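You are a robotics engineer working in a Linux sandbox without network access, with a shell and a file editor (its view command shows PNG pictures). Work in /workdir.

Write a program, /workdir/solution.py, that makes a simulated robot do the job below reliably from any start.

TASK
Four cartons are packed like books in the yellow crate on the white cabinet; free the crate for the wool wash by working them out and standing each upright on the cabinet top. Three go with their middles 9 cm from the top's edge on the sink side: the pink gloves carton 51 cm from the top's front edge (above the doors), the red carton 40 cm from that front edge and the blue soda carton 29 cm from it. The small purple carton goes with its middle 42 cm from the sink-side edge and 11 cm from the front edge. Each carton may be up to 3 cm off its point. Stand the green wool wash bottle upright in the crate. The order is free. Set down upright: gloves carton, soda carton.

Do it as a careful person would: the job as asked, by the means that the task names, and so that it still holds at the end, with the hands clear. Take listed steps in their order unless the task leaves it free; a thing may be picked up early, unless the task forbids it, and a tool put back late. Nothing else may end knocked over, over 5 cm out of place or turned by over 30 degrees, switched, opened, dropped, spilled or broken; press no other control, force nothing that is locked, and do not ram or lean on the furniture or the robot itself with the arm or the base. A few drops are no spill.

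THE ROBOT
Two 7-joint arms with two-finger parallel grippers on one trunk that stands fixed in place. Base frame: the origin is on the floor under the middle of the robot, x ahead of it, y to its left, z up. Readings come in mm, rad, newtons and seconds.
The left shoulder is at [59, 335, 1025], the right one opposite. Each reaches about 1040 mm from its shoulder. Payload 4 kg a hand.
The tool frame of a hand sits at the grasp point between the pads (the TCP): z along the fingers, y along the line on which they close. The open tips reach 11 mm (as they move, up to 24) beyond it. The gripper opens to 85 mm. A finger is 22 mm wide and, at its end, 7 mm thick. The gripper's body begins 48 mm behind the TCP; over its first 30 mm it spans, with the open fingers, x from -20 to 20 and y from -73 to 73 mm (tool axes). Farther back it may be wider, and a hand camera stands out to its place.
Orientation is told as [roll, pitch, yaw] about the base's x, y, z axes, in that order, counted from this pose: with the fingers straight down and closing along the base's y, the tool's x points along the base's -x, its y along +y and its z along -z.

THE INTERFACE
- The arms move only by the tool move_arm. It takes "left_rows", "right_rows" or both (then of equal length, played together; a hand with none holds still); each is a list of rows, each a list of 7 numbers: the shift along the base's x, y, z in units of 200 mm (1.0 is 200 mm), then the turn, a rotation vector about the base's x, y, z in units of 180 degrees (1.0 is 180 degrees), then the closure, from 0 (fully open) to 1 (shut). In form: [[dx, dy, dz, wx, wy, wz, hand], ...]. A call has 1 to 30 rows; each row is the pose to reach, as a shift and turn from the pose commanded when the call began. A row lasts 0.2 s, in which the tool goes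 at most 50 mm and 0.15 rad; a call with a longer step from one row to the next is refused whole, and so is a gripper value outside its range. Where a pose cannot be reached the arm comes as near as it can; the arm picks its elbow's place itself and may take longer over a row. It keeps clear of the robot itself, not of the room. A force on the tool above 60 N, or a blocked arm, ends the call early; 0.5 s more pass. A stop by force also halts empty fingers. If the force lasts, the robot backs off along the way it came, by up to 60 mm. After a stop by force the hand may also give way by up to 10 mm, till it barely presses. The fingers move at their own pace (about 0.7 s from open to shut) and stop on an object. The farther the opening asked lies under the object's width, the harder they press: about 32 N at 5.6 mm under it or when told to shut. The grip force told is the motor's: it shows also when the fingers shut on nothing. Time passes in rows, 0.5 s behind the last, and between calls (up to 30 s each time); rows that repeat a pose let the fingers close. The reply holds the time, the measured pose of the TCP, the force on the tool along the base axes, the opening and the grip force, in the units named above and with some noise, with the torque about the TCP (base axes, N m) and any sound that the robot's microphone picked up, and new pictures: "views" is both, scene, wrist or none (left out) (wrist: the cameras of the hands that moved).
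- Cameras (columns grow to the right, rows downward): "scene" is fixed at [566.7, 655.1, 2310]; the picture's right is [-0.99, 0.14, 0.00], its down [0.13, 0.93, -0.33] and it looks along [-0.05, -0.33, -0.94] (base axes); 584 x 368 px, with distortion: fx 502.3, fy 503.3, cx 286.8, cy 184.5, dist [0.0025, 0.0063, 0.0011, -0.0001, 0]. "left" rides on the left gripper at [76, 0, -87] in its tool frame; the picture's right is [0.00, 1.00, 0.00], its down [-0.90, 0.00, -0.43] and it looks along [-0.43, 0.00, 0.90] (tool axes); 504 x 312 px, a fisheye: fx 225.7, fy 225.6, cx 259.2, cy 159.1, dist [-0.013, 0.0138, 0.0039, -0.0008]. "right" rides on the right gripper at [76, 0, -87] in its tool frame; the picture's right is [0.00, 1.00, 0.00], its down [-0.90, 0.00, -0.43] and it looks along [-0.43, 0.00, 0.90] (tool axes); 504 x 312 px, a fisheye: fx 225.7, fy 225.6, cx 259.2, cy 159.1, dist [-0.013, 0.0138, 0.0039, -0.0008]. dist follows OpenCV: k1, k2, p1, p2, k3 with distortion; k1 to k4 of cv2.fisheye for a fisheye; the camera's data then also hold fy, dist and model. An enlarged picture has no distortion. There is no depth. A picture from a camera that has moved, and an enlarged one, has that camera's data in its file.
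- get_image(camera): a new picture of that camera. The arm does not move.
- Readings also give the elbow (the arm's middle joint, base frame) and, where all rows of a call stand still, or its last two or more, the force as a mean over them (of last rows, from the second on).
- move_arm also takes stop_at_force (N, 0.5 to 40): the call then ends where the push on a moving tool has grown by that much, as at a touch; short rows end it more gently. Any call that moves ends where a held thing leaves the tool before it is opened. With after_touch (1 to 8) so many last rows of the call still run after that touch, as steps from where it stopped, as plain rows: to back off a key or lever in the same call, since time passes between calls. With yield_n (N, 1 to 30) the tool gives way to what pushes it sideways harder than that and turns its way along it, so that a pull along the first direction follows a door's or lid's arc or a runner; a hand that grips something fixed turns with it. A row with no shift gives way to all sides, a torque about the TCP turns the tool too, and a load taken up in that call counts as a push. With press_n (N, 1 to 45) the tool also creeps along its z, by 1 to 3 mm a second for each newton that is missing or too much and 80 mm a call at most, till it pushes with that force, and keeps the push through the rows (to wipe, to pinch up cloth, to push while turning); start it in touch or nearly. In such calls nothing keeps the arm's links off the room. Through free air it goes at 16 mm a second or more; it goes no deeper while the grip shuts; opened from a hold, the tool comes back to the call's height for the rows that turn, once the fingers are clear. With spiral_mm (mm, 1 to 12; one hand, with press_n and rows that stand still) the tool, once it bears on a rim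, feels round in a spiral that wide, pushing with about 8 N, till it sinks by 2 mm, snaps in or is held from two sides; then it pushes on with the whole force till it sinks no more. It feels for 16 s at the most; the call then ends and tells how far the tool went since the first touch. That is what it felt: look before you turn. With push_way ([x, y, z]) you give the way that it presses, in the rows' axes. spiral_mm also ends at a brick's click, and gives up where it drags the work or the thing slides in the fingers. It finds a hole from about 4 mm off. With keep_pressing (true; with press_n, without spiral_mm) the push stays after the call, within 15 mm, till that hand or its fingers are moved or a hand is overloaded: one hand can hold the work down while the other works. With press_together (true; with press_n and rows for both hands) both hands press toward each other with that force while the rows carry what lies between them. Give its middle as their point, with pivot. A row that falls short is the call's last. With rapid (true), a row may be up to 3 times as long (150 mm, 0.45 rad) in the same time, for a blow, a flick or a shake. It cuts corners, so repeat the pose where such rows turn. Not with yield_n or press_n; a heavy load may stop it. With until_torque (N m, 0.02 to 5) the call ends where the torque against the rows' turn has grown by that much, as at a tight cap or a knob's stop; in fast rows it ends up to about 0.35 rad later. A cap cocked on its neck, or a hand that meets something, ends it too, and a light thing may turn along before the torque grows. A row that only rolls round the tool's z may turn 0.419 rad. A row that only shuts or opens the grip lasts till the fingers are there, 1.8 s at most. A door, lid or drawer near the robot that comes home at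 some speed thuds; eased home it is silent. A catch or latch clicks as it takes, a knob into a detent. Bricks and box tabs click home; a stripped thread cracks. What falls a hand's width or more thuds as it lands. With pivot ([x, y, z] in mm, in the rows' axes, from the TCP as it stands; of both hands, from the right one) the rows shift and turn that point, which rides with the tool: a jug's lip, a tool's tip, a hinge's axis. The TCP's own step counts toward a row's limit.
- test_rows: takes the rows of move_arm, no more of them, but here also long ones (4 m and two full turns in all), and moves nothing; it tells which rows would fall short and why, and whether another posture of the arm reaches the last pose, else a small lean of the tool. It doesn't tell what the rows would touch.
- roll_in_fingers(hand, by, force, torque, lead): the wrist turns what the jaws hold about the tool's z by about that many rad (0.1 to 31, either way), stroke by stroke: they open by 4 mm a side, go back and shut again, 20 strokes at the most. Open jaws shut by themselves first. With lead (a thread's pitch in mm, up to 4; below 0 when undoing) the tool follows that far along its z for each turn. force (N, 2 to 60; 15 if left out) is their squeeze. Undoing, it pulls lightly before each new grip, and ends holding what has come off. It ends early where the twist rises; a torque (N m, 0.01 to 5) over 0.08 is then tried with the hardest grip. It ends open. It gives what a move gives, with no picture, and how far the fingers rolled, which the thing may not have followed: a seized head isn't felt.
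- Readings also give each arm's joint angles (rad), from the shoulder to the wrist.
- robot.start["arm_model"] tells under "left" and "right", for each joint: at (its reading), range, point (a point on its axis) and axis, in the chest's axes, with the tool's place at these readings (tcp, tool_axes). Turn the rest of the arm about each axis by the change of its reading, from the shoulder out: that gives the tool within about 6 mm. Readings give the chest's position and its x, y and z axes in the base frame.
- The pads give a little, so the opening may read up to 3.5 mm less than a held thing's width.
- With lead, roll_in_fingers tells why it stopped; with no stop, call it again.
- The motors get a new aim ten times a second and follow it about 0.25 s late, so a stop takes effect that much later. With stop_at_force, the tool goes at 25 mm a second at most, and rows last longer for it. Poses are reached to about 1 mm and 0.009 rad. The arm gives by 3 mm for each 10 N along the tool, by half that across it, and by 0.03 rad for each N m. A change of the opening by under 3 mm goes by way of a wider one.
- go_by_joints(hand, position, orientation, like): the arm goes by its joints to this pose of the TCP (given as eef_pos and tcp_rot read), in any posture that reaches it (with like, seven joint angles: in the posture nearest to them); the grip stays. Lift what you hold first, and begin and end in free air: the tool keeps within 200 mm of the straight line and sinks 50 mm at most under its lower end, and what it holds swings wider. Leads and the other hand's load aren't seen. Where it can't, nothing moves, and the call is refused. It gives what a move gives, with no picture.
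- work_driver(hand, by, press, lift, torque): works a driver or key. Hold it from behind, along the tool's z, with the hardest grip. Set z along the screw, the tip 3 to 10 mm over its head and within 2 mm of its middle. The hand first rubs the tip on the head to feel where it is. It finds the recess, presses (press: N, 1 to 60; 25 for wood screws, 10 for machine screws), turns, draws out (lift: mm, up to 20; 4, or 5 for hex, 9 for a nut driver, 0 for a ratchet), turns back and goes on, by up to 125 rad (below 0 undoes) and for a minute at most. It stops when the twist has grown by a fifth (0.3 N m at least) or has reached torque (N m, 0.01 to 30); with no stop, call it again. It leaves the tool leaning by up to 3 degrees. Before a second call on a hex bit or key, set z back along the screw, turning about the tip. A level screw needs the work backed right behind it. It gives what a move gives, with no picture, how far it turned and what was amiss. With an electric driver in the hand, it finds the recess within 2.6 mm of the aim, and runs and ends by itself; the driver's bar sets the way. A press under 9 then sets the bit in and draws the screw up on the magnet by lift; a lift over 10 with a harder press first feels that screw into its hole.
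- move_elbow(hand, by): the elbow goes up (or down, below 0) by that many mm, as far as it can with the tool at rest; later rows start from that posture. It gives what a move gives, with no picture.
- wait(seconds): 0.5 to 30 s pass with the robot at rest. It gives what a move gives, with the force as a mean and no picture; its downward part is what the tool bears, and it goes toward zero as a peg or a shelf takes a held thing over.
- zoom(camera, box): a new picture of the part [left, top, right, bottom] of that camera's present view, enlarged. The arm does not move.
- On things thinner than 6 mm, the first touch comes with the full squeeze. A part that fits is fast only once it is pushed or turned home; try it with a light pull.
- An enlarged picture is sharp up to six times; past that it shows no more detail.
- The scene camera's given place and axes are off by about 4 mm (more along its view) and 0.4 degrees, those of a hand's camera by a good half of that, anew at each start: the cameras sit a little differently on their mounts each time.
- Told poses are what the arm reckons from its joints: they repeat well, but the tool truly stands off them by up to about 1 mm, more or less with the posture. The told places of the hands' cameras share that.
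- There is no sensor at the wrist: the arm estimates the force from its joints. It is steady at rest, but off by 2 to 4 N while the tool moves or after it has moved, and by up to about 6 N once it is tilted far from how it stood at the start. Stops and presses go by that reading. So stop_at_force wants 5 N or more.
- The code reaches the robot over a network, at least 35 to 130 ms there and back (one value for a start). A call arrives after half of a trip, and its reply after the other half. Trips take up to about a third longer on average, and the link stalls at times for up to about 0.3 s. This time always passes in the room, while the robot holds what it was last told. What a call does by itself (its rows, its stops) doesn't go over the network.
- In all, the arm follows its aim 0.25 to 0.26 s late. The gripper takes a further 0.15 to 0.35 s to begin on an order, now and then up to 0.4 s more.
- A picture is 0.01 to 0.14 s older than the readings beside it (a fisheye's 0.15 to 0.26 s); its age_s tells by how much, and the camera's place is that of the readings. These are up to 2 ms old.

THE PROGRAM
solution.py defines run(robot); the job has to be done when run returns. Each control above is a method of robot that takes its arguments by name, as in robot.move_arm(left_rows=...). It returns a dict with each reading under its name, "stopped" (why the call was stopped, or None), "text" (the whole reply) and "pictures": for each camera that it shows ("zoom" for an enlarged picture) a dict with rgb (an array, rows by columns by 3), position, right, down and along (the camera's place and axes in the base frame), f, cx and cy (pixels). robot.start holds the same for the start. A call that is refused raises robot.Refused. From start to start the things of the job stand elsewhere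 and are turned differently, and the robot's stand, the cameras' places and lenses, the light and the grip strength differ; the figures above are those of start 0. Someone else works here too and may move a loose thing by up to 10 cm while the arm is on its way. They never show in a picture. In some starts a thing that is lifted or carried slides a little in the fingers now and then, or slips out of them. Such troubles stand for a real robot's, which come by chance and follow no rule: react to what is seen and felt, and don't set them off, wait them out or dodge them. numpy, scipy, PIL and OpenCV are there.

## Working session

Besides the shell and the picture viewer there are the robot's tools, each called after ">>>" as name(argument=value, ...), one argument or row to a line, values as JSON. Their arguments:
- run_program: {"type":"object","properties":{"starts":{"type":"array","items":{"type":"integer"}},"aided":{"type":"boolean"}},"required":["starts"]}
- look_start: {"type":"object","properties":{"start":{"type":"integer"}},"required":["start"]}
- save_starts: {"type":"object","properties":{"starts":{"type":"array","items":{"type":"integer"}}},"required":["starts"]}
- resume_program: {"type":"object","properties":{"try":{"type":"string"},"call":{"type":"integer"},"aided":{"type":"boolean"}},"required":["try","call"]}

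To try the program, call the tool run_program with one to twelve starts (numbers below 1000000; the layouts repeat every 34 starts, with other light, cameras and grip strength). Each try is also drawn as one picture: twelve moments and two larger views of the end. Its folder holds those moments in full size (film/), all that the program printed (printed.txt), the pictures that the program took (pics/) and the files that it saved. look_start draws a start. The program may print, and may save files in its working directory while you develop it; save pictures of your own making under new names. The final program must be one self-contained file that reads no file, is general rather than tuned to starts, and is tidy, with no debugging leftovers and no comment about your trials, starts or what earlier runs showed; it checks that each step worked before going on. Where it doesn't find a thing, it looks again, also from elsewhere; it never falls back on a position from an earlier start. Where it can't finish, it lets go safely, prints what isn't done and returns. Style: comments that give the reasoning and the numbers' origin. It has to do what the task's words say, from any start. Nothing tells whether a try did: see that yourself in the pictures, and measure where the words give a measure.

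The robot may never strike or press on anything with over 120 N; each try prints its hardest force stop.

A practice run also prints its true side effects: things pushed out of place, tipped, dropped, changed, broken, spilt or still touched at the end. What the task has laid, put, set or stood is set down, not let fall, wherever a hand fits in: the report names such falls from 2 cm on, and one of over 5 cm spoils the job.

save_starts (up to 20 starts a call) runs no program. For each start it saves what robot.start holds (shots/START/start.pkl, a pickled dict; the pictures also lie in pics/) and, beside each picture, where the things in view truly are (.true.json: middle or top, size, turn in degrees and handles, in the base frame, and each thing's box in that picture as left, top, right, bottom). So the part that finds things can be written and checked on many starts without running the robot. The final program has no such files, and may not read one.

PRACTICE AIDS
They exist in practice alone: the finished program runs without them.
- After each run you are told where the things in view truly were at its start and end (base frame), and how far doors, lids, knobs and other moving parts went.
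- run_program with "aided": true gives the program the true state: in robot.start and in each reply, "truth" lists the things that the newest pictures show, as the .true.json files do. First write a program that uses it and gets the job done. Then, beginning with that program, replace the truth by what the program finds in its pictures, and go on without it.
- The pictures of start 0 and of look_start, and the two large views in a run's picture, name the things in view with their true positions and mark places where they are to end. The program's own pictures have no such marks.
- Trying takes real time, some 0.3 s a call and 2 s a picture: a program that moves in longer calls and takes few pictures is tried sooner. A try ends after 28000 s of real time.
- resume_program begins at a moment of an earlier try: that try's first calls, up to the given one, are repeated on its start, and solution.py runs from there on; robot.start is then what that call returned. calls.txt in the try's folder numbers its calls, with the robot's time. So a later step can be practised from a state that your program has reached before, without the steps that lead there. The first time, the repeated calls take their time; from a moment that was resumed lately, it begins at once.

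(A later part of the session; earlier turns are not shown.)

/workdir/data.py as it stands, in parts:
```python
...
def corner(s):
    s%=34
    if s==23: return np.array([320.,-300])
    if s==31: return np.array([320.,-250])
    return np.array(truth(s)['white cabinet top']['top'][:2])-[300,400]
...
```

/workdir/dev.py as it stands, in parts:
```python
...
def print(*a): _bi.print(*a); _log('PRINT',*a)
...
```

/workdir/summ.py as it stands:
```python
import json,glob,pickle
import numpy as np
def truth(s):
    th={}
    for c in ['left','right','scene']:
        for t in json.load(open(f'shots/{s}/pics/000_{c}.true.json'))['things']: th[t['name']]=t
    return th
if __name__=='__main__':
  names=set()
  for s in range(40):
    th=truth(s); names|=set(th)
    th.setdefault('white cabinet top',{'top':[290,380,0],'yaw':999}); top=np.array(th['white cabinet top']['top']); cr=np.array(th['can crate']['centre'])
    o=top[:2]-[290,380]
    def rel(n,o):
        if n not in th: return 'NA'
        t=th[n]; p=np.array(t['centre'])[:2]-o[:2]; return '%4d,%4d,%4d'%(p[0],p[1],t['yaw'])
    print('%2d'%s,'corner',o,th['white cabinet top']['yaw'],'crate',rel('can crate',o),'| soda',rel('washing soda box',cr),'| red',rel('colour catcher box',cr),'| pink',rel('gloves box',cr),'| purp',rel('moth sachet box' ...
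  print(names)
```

>>> run_program(
  starts=[264,265,266,267,268,269,270,271,272,273,274,275],
)

```text
start 264: the program ran to its end; ended at 262 s after 165 calls; force stops 0; side effects: none; picture: runs/028_start264/film.png
truly, at the start (base frame, mm): gloves box middle [490.0, -53.0, 964.0], turned 0.0 degrees; white cabinet top top [670.0, 150.0, 870.0], turned -90.0 degrees; colour catcher box middle [490.0, -9.0, 949.0], turned 0.0 degrees; washing soda box middle [490.0, 43.0, 959.0], turned 0.0 degrees; moth sachet box middle [490.0, -97.0, 944.0], turned 0.0 degrees; wool wash bottle middle [866.0, 15.0, 993.0], turned -10.0 degrees; ammonia bottle cap middle [682.0, 93.0, 1179.0], turned -49.0 degrees; ammonia bottle middle [682.0, 93.0, 1028.0], turned -49.0 degrees; can crate middle [490.0, -42.0, 915.0], turned -90.0 degrees; bleach jug middle [758.0, 191.0, 1053.0], turned -35.0 degrees; bleach jug cap middle [757.0, 192.0, 1227.0], turned -35.0 degrees
truly, at the end (base frame, mm): gloves box middle [878.0, -158.0, 960.0], turned 12.0 degrees; white cabinet top top [670.0, 150.0, 870.0], turned -90.0 degrees; colour catcher box middle [776.0, -157.0, 945.0], turned 64.0 degrees; washing soda box middle [658.0, -156.0, 955.0], turned 66.0 degrees; moth sachet box middle [479.0, 173.0, 940.0], turned 51.0 degrees; wool wash bottle middle [486.0, -38.0, 997.0], turned -12.0 degrees; can crate top [490.0, -42.0, 874.0], turned -90.0 degrees
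truly, parts that move: hot tap turns from 0 (shut) to 120 (open) degrees: 0 at the start, 0 to 0 on the way, 0 at the end; gas cock turns from 90 (shut) to 0 (open) degrees: -0 at the start, -0 to -0 on the way, -0 at the end; washer wall switch turns from -7 (shut) to 7 (open) degrees: 7 at the start, 7 to 7 on the way, 7 at the end; cold tap turns from 0 (shut) to 120 (open) degrees: 0 at the start, 0 to 0 on the way, 0 at the end
Trouble: the wool wash bottle slipped out of the fingers.
Done: the cartons stand at their points and the wool wash in the crate.

start 265: the program ran to its end; ended at 292 s after 178 calls; force stops 0; side effects: none; picture: runs/028_start265/film.png
truly, at the start (base frame, mm): gloves box middle [440.0, -47.0, 964.0], turned 0.0 degrees; white cabinet top top [620.0, 150.0, 870.0], turned -90.0 degrees; colour catcher box middle [440.0, -3.0, 949.0], turned 0.0 degrees; washing soda box middle [440.0, 49.0, 959.0], turned 0.0 degrees; moth sachet box middle [440.0, -91.0, 944.0], turned 0.0 degrees; wool wash bottle middle [854.0, -66.0, 993.0], turned 24.0 degrees; can crate middle [440.0, -36.0, 915.0], turned -90.0 degrees; ammonia bottle cap middle [632.0, 99.0, 1179.0], turned -49.0 degrees; ammonia bottle middle [632.0, 99.0, 1028.0], turned -49.0 degrees; bleach jug cap middle [707.0, 198.0, 1227.0], turned -35.0 degrees; bleach jug middle [708.0, 197.0, 1053.0], turned -35.0 degrees
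truly, at the end (base frame, mm): gloves box middle [830.0, -164.0, 960.0], turned 23.0 degrees; white cabinet top top [620.0, 150.0, 870.0], turned -90.0 degrees; colour catcher box middle [721.0, -164.0, 945.0], turned 75.0 degrees; washing soda box middle [612.0, -156.0, 955.0], turned 68.0 degrees; moth sachet box middle [430.0, 174.0, 940.0], turned 53.0 degrees; wool wash bottle middle [437.0, -35.0, 997.0], turned 23.0 degrees; bleach jug cap middle [707.0, 198.0, 1227.0], turned -35.0 degrees; ammonia bottle cap middle [632.0, 99.0, 1179.0], turned -49.0 degrees
truly, parts that move: hot tap turns from 0 (shut) to 120 (open) degrees: 0 at the start, 0 to 0 on the way, 0 at the end; gas cock turns from 90 (shut) to 0 (open) degrees: -0 at the start, -0 to -0 on the way, -0 at the end; washer wall switch turns from -7 (shut) to 7 (open) degrees: 7 at the start, 7 to 7 on the way, 7 at the end; cold tap turns from 0 (shut) to 120 (open) degrees: 0 at the start, 0 to 0 on the way, 0 at the end
Trouble: the red carton slipped out of the fingers.
Done: the cartons stand at their points and the wool wash in the crate.

start 266: the program ran to its end; ended at 238 s after 150 calls; force stops 0; side effects: none; picture: runs/028_start266/film.png
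truly, at the start (base frame, mm): gloves box middle [440.0, -5.0, 964.0], turned 0.0 degrees; colour catcher box middle [440.0, 39.0, 949.0], turned 0.0 degrees; washing soda box middle [440.0, 91.0, 959.0], turned 0.0 degrees; moth sachet box middle [440.0, -49.0, 944.0], turned 0.0 degrees; wool wash bottle middle [696.0, -33.0, 993.0], turned -6.0 degrees; ammonia bottle cap middle [632.0, 141.0, 1179.0], turned -49.0 degrees; ammonia bottle middle [632.0, 141.0, 1028.0], turned -49.0 degrees; bleach jug cap middle [707.0, 240.0, 1227.0], turned -35.0 degrees; can crate middle [440.0, 6.0, 915.0], turned -90.0 degrees; bleach jug middle [708.0, 239.0, 1053.0], turned -35.0 degrees; wool wash bottle cap middle [701.0, -34.0, 1128.0], turned -6.0 degrees
truly, at the end (base frame, mm): gloves box middle [829.0, -159.0, 960.0], turned 13.0 degrees; white cabinet top top [620.0, 150.0, 870.0], turned -90.0 degrees; colour catcher box middle [727.0, -159.0, 945.0], turned 65.0 degrees; washing soda box middle [610.0, -160.0, 955.0], turned 68.0 degrees; moth sachet box middle [426.0, 180.0, 940.0], turned -3.0 degrees; wool wash bottle middle [443.0, 1.0, 997.0], turned -7.0 degrees; ammonia bottle cap middle [632.0, 141.0, 1179.0], turned -49.0 degrees; bleach jug cap middle [707.0, 240.0, 1227.0], turned -35.0 degrees; wool wash bottle cap middle [448.0, 0.0, 1132.0], turned -7.0 degrees
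truly, parts that move: hot tap turns from 0 (shut) to 120 (open) degrees: 0 at the start, 0 to 0 on the way, 0 at the end; gas cock turns from 90 (shut) to 0 (open) degrees: -0 at the start, -0 to -0 on the way, -0 at the end; washer wall switch turns from -7 (shut) to 7 (open) degrees: 7 at the start, 7 to 7 on the way, 7 at the end; cold tap turns from 0 (shut) to 120 (open) degrees: 0 at the start, 0 to 0 on the way, 0 at the end
Done: the cartons stand at their points and the wool wash in the crate.

start 267: the program ran to its end; ended at 245 s after 155 calls; force stops 0; side effects: none; picture: runs/028_start267/film.png
truly, at the start (base frame, mm): gloves box middle [440.0, -54.0, 964.0], turned 0.0 degrees; white cabinet top top [620.0, 150.0, 870.0], turned -90.0 degrees; colour catcher box middle [440.0, -10.0, 949.0], turned 0.0 degrees; washing soda box middle [440.0, 42.0, 959.0], turned 0.0 degrees; moth sachet box middle [440.0, -98.0, 944.0], turned 0.0 degrees; wool wash bottle middle [847.0, 2.0, 993.0], turned 74.0 degrees; can crate middle [440.0, -43.0, 915.0], turned -90.0 degrees; ammonia bottle cap middle [632.0, 92.0, 1179.0], turned -49.0 degrees; ammonia bottle middle [632.0, 92.0, 1028.0], turned -49.0 degrees; bleach jug cap middle [707.0, 191.0, 1227.0], turned -35.0 degrees; bleach jug middle [708.0, 190.0, 1053.0], turned -35.0 degrees
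truly, at the end (base frame, mm): gloves box middle [830.0, -157.0, 960.0], turned 13.0 degrees; white cabinet top top [620.0, 150.0, 870.0], turned -90.0 degrees; colour catcher box middle [728.0, -155.0, 945.0], turned 65.0 degrees; washing soda box middle [611.0, -156.0, 955.0], turned 68.0 degrees; moth sachet box middle [430.0, 172.0, 940.0], turned 53.0 degrees; wool wash bottle middle [442.0, -47.0, 997.0], turned 68.0 degrees; bleach jug cap middle [707.0, 191.0, 1227.0], turned -35.0 degrees; ammonia bottle cap middle [632.0, 92.0, 1179.0], turned -49.0 degrees
truly, parts that move: hot tap turns from 0 (shut) to 120 (open) degrees: 0 at the start, 0 to 0 on the way, 0 at the end; gas cock turns from 90 (shut) to 0 (open) degrees: -0 at the start, -0 to -0 on the way, -0 at the end; washer wall switch turns from -7 (shut) to 7 (open) degrees: 7 at the start, 7 to 7 on the way, 7 at the end; cold tap turns from 0 (shut) to 120 (open) degrees: 0 at the start, 0 to 0 on the way, 0 at the end
Done: the cartons stand at their points and the wool wash in the crate.

start 268: the program ran to its end; ended at 250 s after 151 calls; force stops 0; side effects: none; picture: runs/028_start268/film.png
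truly, at the start (base frame, mm): gloves box middle [440.0, -5.0, 964.0], turned 0.0 degrees; white cabinet top top [620.0, 150.0, 870.0], turned -90.0 degrees; colour catcher box middle [440.0, 39.0, 949.0], turned 0.0 degrees; washing soda box middle [399.0, 104.0, 959.0], turned 0.0 degrees; moth sachet box middle [440.0, -49.0, 944.0], turned 0.0 degrees; wool wash bottle middle [832.0, -62.0, 993.0], turned 157.0 degrees; ammonia bottle cap middle [632.0, 141.0, 1179.0], turned -49.0 degrees; ammonia bottle middle [632.0, 141.0, 1028.0], turned -49.0 degrees; can crate middle [439.0, 6.0, 915.0], turned -90.0 degrees; bleach jug middle [708.0, 239.0, 1053.0], turned -35.0 degrees; bleach jug cap middle [707.0, 240.0, 1227.0], turned -35.0 degrees; wool wash bottle cap middle [827.0, -61.0, 1128.0], turned 157.0 degrees
truly, at the end (base frame, mm): gloves box middle [825.0, -163.0, 960.0], turned 13.0 degrees; white cabinet top top [620.0, 150.0, 870.0], turned -90.0 degrees; colour catcher box middle [718.0, -167.0, 945.0], turned 65.0 degrees; washing soda box middle [609.0, -157.0, 955.0], turned 68.0 degrees; moth sachet box middle [431.0, 182.0, 940.0], turned -4.0 degrees; wool wash bottle middle [441.0, 3.0, 997.0], turned 157.0 degrees; ammonia bottle cap middle [632.0, 141.0, 1179.0], turned -49.0 degrees; bleach jug cap middle [707.0, 240.0, 1227.0], turned -35.0 degrees; wool wash bottle cap middle [437.0, 5.0, 1132.0], turned 157.0 degrees
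truly, parts that move: hot tap turns from 0 (shut) to 120 (open) degrees: 0 at the start, 0 to 0 on the way, 0 at the end; gas cock turns from 90 (shut) to 0 (open) degrees: -0 at the start, -0 to -0 on the way, -0 at the end; washer wall switch turns from -7 (shut) to 7 (open) degrees: 7 at the start, 7 to 7 on the way, 7 at the end; cold tap turns from 0 (shut) to 120 (open) degrees: 0 at the start, 0 to 0 on the way, 0 at the end
Done: the cartons stand at their points and the wool wash in the crate.

start 269: the program ran to its end; ended at 242 s after 149 calls; force stops 0; side effects: none; picture: runs/028_start269/film.png
truly, at the start (base frame, mm): gloves box middle [392.0, -91.0, 964.0], turned 0.0 degrees; colour catcher box middle [392.0, -47.0, 949.0], turned 0.0 degrees; washing soda box middle [386.0, 14.0, 959.0], turned 0.0 degrees; moth sachet box middle [392.0, -135.0, 944.0], turned 0.0 degrees; wool wash bottle middle [859.0, -15.0, 993.0], turned -107.0 degrees; ammonia bottle middle [584.0, 55.0, 1028.0], turned -49.0 degrees; bleach jug middle [660.0, 153.0, 1053.0], turned -35.0 degrees; bleach jug cap middle [659.0, 154.0, 1227.0], turned -35.0 degrees; can crate middle [392.0, -80.0, 915.0], turned -90.0 degrees; wool wash bottle cap middle [858.0, -20.0, 1128.0], turned -107.0 degrees
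truly, at the end (base frame, mm): gloves box middle [826.0, -157.0, 960.0], turned 13.0 degrees; colour catcher box middle [723.0, -157.0, 945.0], turned 65.0 degrees; washing soda box middle [607.0, -160.0, 955.0], turned 68.0 degrees; moth sachet box middle [426.0, 171.0, 940.0], turned 54.0 degrees; wool wash bottle middle [392.0, -79.0, 997.0], turned -111.0 degrees; bleach jug cap middle [659.0, 154.0, 1227.0], turned -35.0 degrees; wool wash bottle cap middle [390.0, -83.0, 1132.0], turned -111.0 degrees; ammonia bottle cap middle [584.0, 55.0, 1179.0], turned -49.0 degrees
truly, parts that move: hot tap turns from 0 (shut) to 120 (open) degrees: 0 at the start, 0 to 0 on the way, 0 at the end; gas cock turns from 90 (shut) to 0 (open) degrees: -0 at the start, -0 to -0 on the way, -0 at the end; washer wall switch turns from -7 (shut) to 7 (open) degrees: 7 at the start, 7 to 7 on the way, 7 at the end; cold tap turns from 0 (shut) to 120 (open) degrees: 0 at the start, 0 to 0 on the way, 0 at the end
Done: the cartons stand at their points and the wool wash in the crate.

start 270: the program ran to its end; ended at 255 s after 155 calls; force stops 0; side effects: none; picture: runs/028_start270/film.png
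truly, at the start (base frame, mm): gloves box middle [440.0, 233.0, 964.0], turned 0.0 degrees; white cabinet top top [620.0, 450.0, 870.0], turned -90.0 degrees; colour catcher box middle [440.0, 277.0, 949.0], turned 0.0 degrees; washing soda box middle [440.0, 329.0, 959.0], turned 0.0 degrees; moth sachet box middle [440.0, 189.0, 944.0], turned 0.0 degrees; wool wash bottle middle [883.0, 462.0, 993.0], turned -73.0 degrees; ammonia bottle middle [632.0, 379.0, 1028.0], turned -49.0 degrees; bleach jug middle [708.0, 477.0, 1053.0], turned -35.0 degrees; bleach jug cap middle [707.0, 478.0, 1227.0], turned -35.0 degrees; can crate middle [440.0, 244.0, 915.0], turned -90.0 degrees; hot tap middle [859.0, -145.0, 1020.0], turned to 0.0 degrees (shut 0.0, open 120.0)
truly, at the end (base frame, mm): gloves box middle [827.0, 144.0, 960.0], turned -14.0 degrees; white cabinet top top [620.0, 450.0, 870.0], turned -90.0 degrees; colour catcher box middle [723.0, 141.0, 945.0], turned -66.0 degrees; washing soda box middle [615.0, 142.0, 955.0], turned -69.0 degrees; moth sachet box middle [427.0, 472.0, 940.0], turned 21.0 degrees; wool wash bottle middle [439.0, 253.0, 997.0], turned -96.0 degrees; wool wash bottle cap middle [439.0, 249.0, 1132.0], turned -96.0 degrees; ammonia bottle cap middle [632.0, 379.0, 1179.0], turned -49.0 degrees; bleach jug cap middle [707.0, 478.0, 1227.0], turned -35.0 degrees
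truly, parts that move: hot tap turns from 0 (shut) to 120 (open) degrees: 0 at the start, 0 to 0 on the way, 0 at the end; gas cock turns from 90 (shut) to 0 (open) degrees: -0 at the start, -0 to -0 on the way, -0 at the end; washer wall switch turns from -7 (shut) to 7 (open) degrees: 7 at the start, 7 to 7 on the way, 7 at the end
Done: the cartons stand at their points and the wool wash in the crate.

start 271: the program ran to its end; ended at 252 s after 155 calls; force stops 0; side effects: none; picture: runs/028_start271/film.png
truly, at the start (base frame, mm): gloves box middle [440.0, -152.0, 964.0], turned 0.0 degrees; white cabinet top top [620.0, 50.0, 870.0], turned -90.0 degrees; colour catcher box middle [440.0, -108.0, 949.0], turned 0.0 degrees; washing soda box middle [440.0, -56.0, 959.0], turned 0.0 degrees; moth sachet box middle [440.0, -196.0, 944.0], turned 0.0 degrees; wool wash bottle middle [896.0, 2.0, 993.0], turned 88.0 degrees; ammonia bottle cap middle [632.0, -6.0, 1179.0], turned -49.0 degrees; ammonia bottle middle [632.0, -6.0, 1028.0], turned -49.0 degrees; bleach jug middle [708.0, 92.0, 1053.0], turned -35.0 degrees; bleach jug cap middle [707.0, 93.0, 1227.0], turned -35.0 degrees; can crate middle [440.0, -141.0, 915.0], turned -90.0 degrees
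truly, at the end (base frame, mm): gloves box middle [825.0, -259.0, 960.0], turned 5.0 degrees; white cabinet top top [620.0, 50.0, 870.0], turned -90.0 degrees; colour catcher box middle [723.0, -258.0, 945.0], turned 66.0 degrees; washing soda box middle [606.0, -259.0, 955.0], turned 68.0 degrees; moth sachet box middle [426.0, 71.0, 940.0], turned 48.0 degrees; wool wash bottle middle [440.0, -144.0, 997.0], turned 73.0 degrees
truly, parts that move: hot tap turns from 0 (shut) to 120 (open) degrees: 0 at the start, 0 to 0 on the way, 0 at the end; gas cock turns from 90 (shut) to 0 (open) degrees: -0 at the start, -0 to -0 on the way, -0 at the end; washer wall switch turns from -7 (shut) to 7 (open) degrees: 7 at the start, 7 to 7 on the way, 7 at the end; cold tap turns from 0 (shut) to 120 (open) degrees: 0 at the start, 0 to 0 on the way, 0 at the end
Done: the cartons stand at their points and the wool wash in the crate.

start 272: the program ran to its end; ended at 266 s after 157 calls; force stops 0; side effects: none; picture: runs/028_start272/film.png
truly, at the start (base frame, mm): gloves box middle [440.0, -12.0, 964.0], turned 0.0 degrees; white cabinet top top [620.0, 150.0, 870.0], turned -90.0 degrees; colour catcher box middle [440.0, 32.0, 949.0], turned 0.0 degrees; washing soda box middle [440.0, 84.0, 959.0], turned 0.0 degrees; moth sachet box middle [440.0, -56.0, 944.0], turned 0.0 degrees; wool wash bottle middle [863.0, -64.0, 993.0], turned -12.0 degrees; ammonia bottle cap middle [632.0, 134.0, 1179.0], turned -49.0 degrees; can crate middle [440.0, -1.0, 915.0], turned -90.0 degrees; ammonia bottle middle [632.0, 134.0, 1028.0], turned -49.0 degrees; bleach jug cap middle [707.0, 233.0, 1227.0], turned -35.0 degrees; bleach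 jug middle [708.0, 232.0, 1053.0], turned -35.0 degrees
truly, at the end (base frame, mm): gloves box middle [828.0, -163.0, 960.0], turned 13.0 degrees; white cabinet top top [620.0, 150.0, 870.0], turned -90.0 degrees; colour catcher box middle [722.0, -165.0, 945.0], turned 65.0 degrees; washing soda box middle [611.0, -159.0, 955.0], turned 68.0 degrees; moth sachet box middle [433.0, 181.0, 940.0], turned -4.0 degrees; wool wash bottle middle [432.0, 0.0, 997.0], turned -5.0 degrees; can crate top [440.0, 0.0, 874.0], turned -90.0 degrees; ammonia bottle cap middle [632.0, 134.0, 1179.0], turned -49.0 degrees; bleach jug cap middle [707.0, 233.0, 1227.0], turned -35.0 degrees; wool wash bottle cap middle [437.0, -1.0, 1132.0], turned -5.0 degrees
truly, parts that move: hot tap turns from 0 (shut) to 120 (open) degrees: 0 at the start, 0 to 0 on the way, 0 at the end; gas cock turns from 90 (shut) to 0 (open) degrees: -0 at the start, -0 to -0 on the way, -0 at the end; cold tap turns from 0 (shut) to 120 (open) degrees: 0 at the start, 0 to 0 on the way, 0 at the end; washer wall switch turns from -7 (shut) to 7 (open) degrees: 7 at the start, 7 to 7 on the way, 7 at the end
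Done: the cartons stand at their points and the wool wash in the crate.

start 273: the program ran to its end; ended at 249 s after 156 calls; force stops 0; side effects: none; picture: runs/028_start273/film.png
truly, at the start (base frame, mm): gloves box middle [440.0, -26.0, 964.0], turned 0.0 degrees; white cabinet top top [620.0, 150.0, 870.0], turned -90.0 degrees; colour catcher box middle [440.0, 18.0, 949.0], turned 0.0 degrees; washing soda box middle [409.0, 83.0, 959.0], turned 0.0 degrees; moth sachet box middle [440.0, -70.0, 944.0], turned 0.0 degrees; wool wash bottle middle [811.0, -32.0, 993.0], turned 144.0 degrees; ammonia bottle cap middle [632.0, 120.0, 1179.0], turned -49.0 degrees; ammonia bottle middle [632.0, 120.0, 1028.0], turned -49.0 degrees; can crate middle [440.0, -15.0, 915.0], turned -90.0 degrees; bleach jug middle [708.0, 218.0, 1053.0], turned -35.0 degrees; wool wash bottle cap middle [808.0, -30.0, 1128.0], turned 144.0 degrees
truly, at the end (base frame, mm): gloves box middle [824.0, -156.0, 960.0], turned 13.0 degrees; white cabinet top top [620.0, 150.0, 870.0], turned -90.0 degrees; colour catcher box middle [722.0, -159.0, 945.0], turned 65.0 degrees; washing soda box middle [606.0, -157.0, 955.0], turned 68.0 degrees; moth sachet box middle [428.0, 173.0, 940.0], turned -13.0 degrees; wool wash bottle middle [438.0, -13.0, 997.0], turned 144.0 degrees; ammonia bottle cap middle [632.0, 120.0, 1179.0], turned -49.0 degrees; bleach jug cap middle [707.0, 219.0, 1227.0], turned -35.0 degrees; wool wash bottle cap middle [435.0, -10.0, 1132.0], turned 144.0 degrees
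truly, parts that move: hot tap turns from 0 (shut) to 120 (open) degrees: 0 at the start, 0 to 0 on the way, 0 at the end; gas cock turns from 90 (shut) to 0 (open) degrees: -0 at the start, -0 to -0 on the way, -0 at the end; washer wall switch turns from -7 (shut) to 7 (open) degrees: 7 at the start, 7 to 7 on the way, 7 at the end; cold tap turns from 0 (shut) to 120 (open) degrees: 0 at the start, 0 to 0 on the way, 0 at the end
Done: the cartons stand at their points and the wool wash in the crate.

start 274: the program ran to its end; ended at 263 s after 156 calls; force stops 0; side effects: none; picture: runs/028_start274/film.png
truly, at the start (base frame, mm): gloves box middle [440.0, -12.0, 964.0], turned 0.0 degrees; white cabinet top top [620.0, 150.0, 870.0], turned -90.0 degrees; colour catcher box middle [440.0, 32.0, 949.0], turned 0.0 degrees; washing soda box middle [440.0, 84.0, 959.0], turned 0.0 degrees; moth sachet box middle [440.0, -56.0, 944.0], turned 0.0 degrees; wool wash bottle middle [797.0, 51.0, 993.0], turned 75.0 degrees; ammonia bottle cap middle [632.0, 134.0, 1179.0], turned -49.0 degrees; ammonia bottle middle [632.0, 134.0, 1028.0], turned -49.0 degrees; bleach jug cap middle [707.0, 233.0, 1227.0], turned -35.0 degrees; can crate middle [440.0, -1.0, 915.0], turned -90.0 degrees; bleach jug middle [708.0, 232.0, 1053.0], turned -35.0 degrees; wool wash bottle cap middle [798.0, 56.0, 1128.0], turned 75.0 degrees
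truly, at the end (base frame, mm): gloves box middle [830.0, -158.0, 960.0], turned 13.0 degrees; white cabinet top top [620.0, 150.0, 870.0], turned -90.0 degrees; colour catcher box middle [726.0, -160.0, 945.0], turned 65.0 degrees; washing soda box middle [609.0, -159.0, 955.0], turned 68.0 degrees; moth sachet box middle [431.0, 177.0, 940.0], turned -4.0 degrees; wool wash bottle middle [444.0, -1.0, 997.0], turned 71.0 degrees; ammonia bottle cap middle [632.0, 134.0, 1179.0], turned -49.0 degrees; bleach jug cap middle [707.0, 233.0, 1227.0], turned -35.0 degrees; wool wash bottle cap middle [446.0, 4.0, 1132.0], turned 71.0 degrees
truly, parts that move: hot tap turns from 0 (shut) to 120 (open) degrees: 0 at the start, 0 to 0 on the way, 0 at the end; gas cock turns from 90 (shut) to 0 (open) degrees: -0 at the start, -0 to -0 on the way, -0 at the end; washer wall switch turns from -7 (shut) to 7 (open) degrees: 7 at the start, 7 to 7 on the way, 7 at the end; cold tap turns from 0 (shut) to 120 (open) degrees: 0 at the start, 0 to 0 on the way, 0 at the end
Done: the cartons stand at their points and the wool wash in the crate.

start 275: the program ran to its end; ended at 259 s after 157 calls; force stops 0; side effects: none; picture: runs/028_start275/film.png
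truly, at the start (base frame, mm): gloves box middle [440.0, -64.0, 964.0], turned 0.0 degrees; white cabinet top top [620.0, 150.0, 870.0], turned -90.0 degrees; colour catcher box middle [440.0, -20.0, 949.0], turned 0.0 degrees; washing soda box middle [440.0, 32.0, 959.0], turned 0.0 degrees; moth sachet box middle [440.0, -108.0, 944.0], turned 0.0 degrees; wool wash bottle middle [823.0, -58.0, 993.0], turned 123.0 degrees; ammonia bottle cap middle [632.0, 82.0, 1179.0], turned -49.0 degrees; ammonia bottle middle [632.0, 82.0, 1028.0], turned -49.0 degrees; bleach jug middle [708.0, 180.0, 1053.0], turned -35.0 degrees; can crate middle [440.0, -53.0, 915.0], turned -90.0 degrees; bleach jug cap middle [707.0, 181.0, 1227.0], turned -35.0 degrees; wool wash bottle cap middle [821.0, -54.0, 1128.0], turned 123.0 degrees
truly, at the end (base frame, mm): gloves box middle [822.0, -163.0, 960.0], turned 23.0 degrees; white cabinet top top [620.0, 150.0, 870.0], turned -90.0 degrees; colour catcher box middle [723.0, -169.0, 945.0], turned 65.0 degrees; washing soda box middle [611.0, -160.0, 955.0], turned 68.0 degrees; moth sachet box middle [424.0, 171.0, 940.0], turned 54.0 degrees; wool wash bottle middle [439.0, -57.0, 997.0], turned 119.0 degrees; bleach jug cap middle [707.0, 181.0, 1227.0], turned -35.0 degrees; ammonia bottle cap middle [632.0, 82.0, 1179.0], turned -49.0 degrees; wool wash bottle cap middle [437.0, -53.0, 1132.0], turned 119.0 degrees
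truly, parts that move: hot tap turns from 0 (shut) to 120 (open) degrees: 0 at the start, 0 to 0 on the way, 0 at the end; gas cock turns from 90 (shut) to 0 (open) degrees: -0 at the start, -0 to -0 on the way, -0 at the end; cold tap turns from 0 (shut) to 120 (open) degrees: 0 at the start, 0 to 0 on the way, 0 at the end; washer wall switch turns from -7 (shut) to 7 (open) degrees: 7 at the start, 7 to 7 on the way, 7 at the end
Done: the cartons stand at their points and the wool wash in the crate.
```

```bash
cd /workdir && cat src/*.py | cmp - solution.py && cmp solution.py runs/028_start275/solution.py && cp solution.py /tmp/solution_028.py && rm -rf /tmp/src_028 && cp -r src /tmp/src_028; python3 - <<'E'
import numpy as np
from data import corner
G=[(510,90),(400,90),(290,90),(110,420)]
E={264:[(878,-158),(776,-157),(658,-156),(479,173)],265:[(830,-164),(721,-164),(612,-156),(430,174)],266:[(829,-159),(727,-159),(610,-160),(426,180)],267:[(830,-157),(728,-155),(611,-156),(430,172)],268:[(825,-163),(718,-167),(609,-157),(431,182)],269:[(826,-157),(723,-157),(607,-160),(426,171)],270:[(827,144),(723,141),(615,142),(427,472)],271:[(825,-259),(723,-258),(606,-259),(426,71)],272:[(828,-163),(722,-165),(611,-159),(433,181)],273:[(824,-156),(722,-159),(606,-157),(428,173)],274:[(830,-158),(726,-160),(609,-159),(431,177)],275:[(822,-163),(723,-169),(611,-160),(424,171)]}
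for s,e in E.items(): print(s,corner(s),np.round(np.linalg.norm(np.array(e)-corner(s)-G,axis=1)))
E
```

```text
264 [ 370. -250.] [3. 7. 4. 3.]
265 [ 320. -250.] [4. 4. 4. 4.]
266 [ 320. -250.] [ 1.  7.  0. 11.]
267 [ 320. -250.] [3. 9. 4. 2.]
268 [ 320. -250.] [ 6.  7.  3. 12.]
269 [ 320. -250.] [5. 4. 3. 4.]
270 [320.  50.] [5. 3. 5. 4.]
271 [ 320. -350.] [5. 4. 4. 4.]
272 [ 320. -250.] [ 4.  5.  1. 11.]
273 [ 320. -250.] [7. 2. 5. 4.]
274 [ 320. -250.] [2. 6. 1. 7.]
275 [ 320. -250.] [9. 9. 1. 6.]
```

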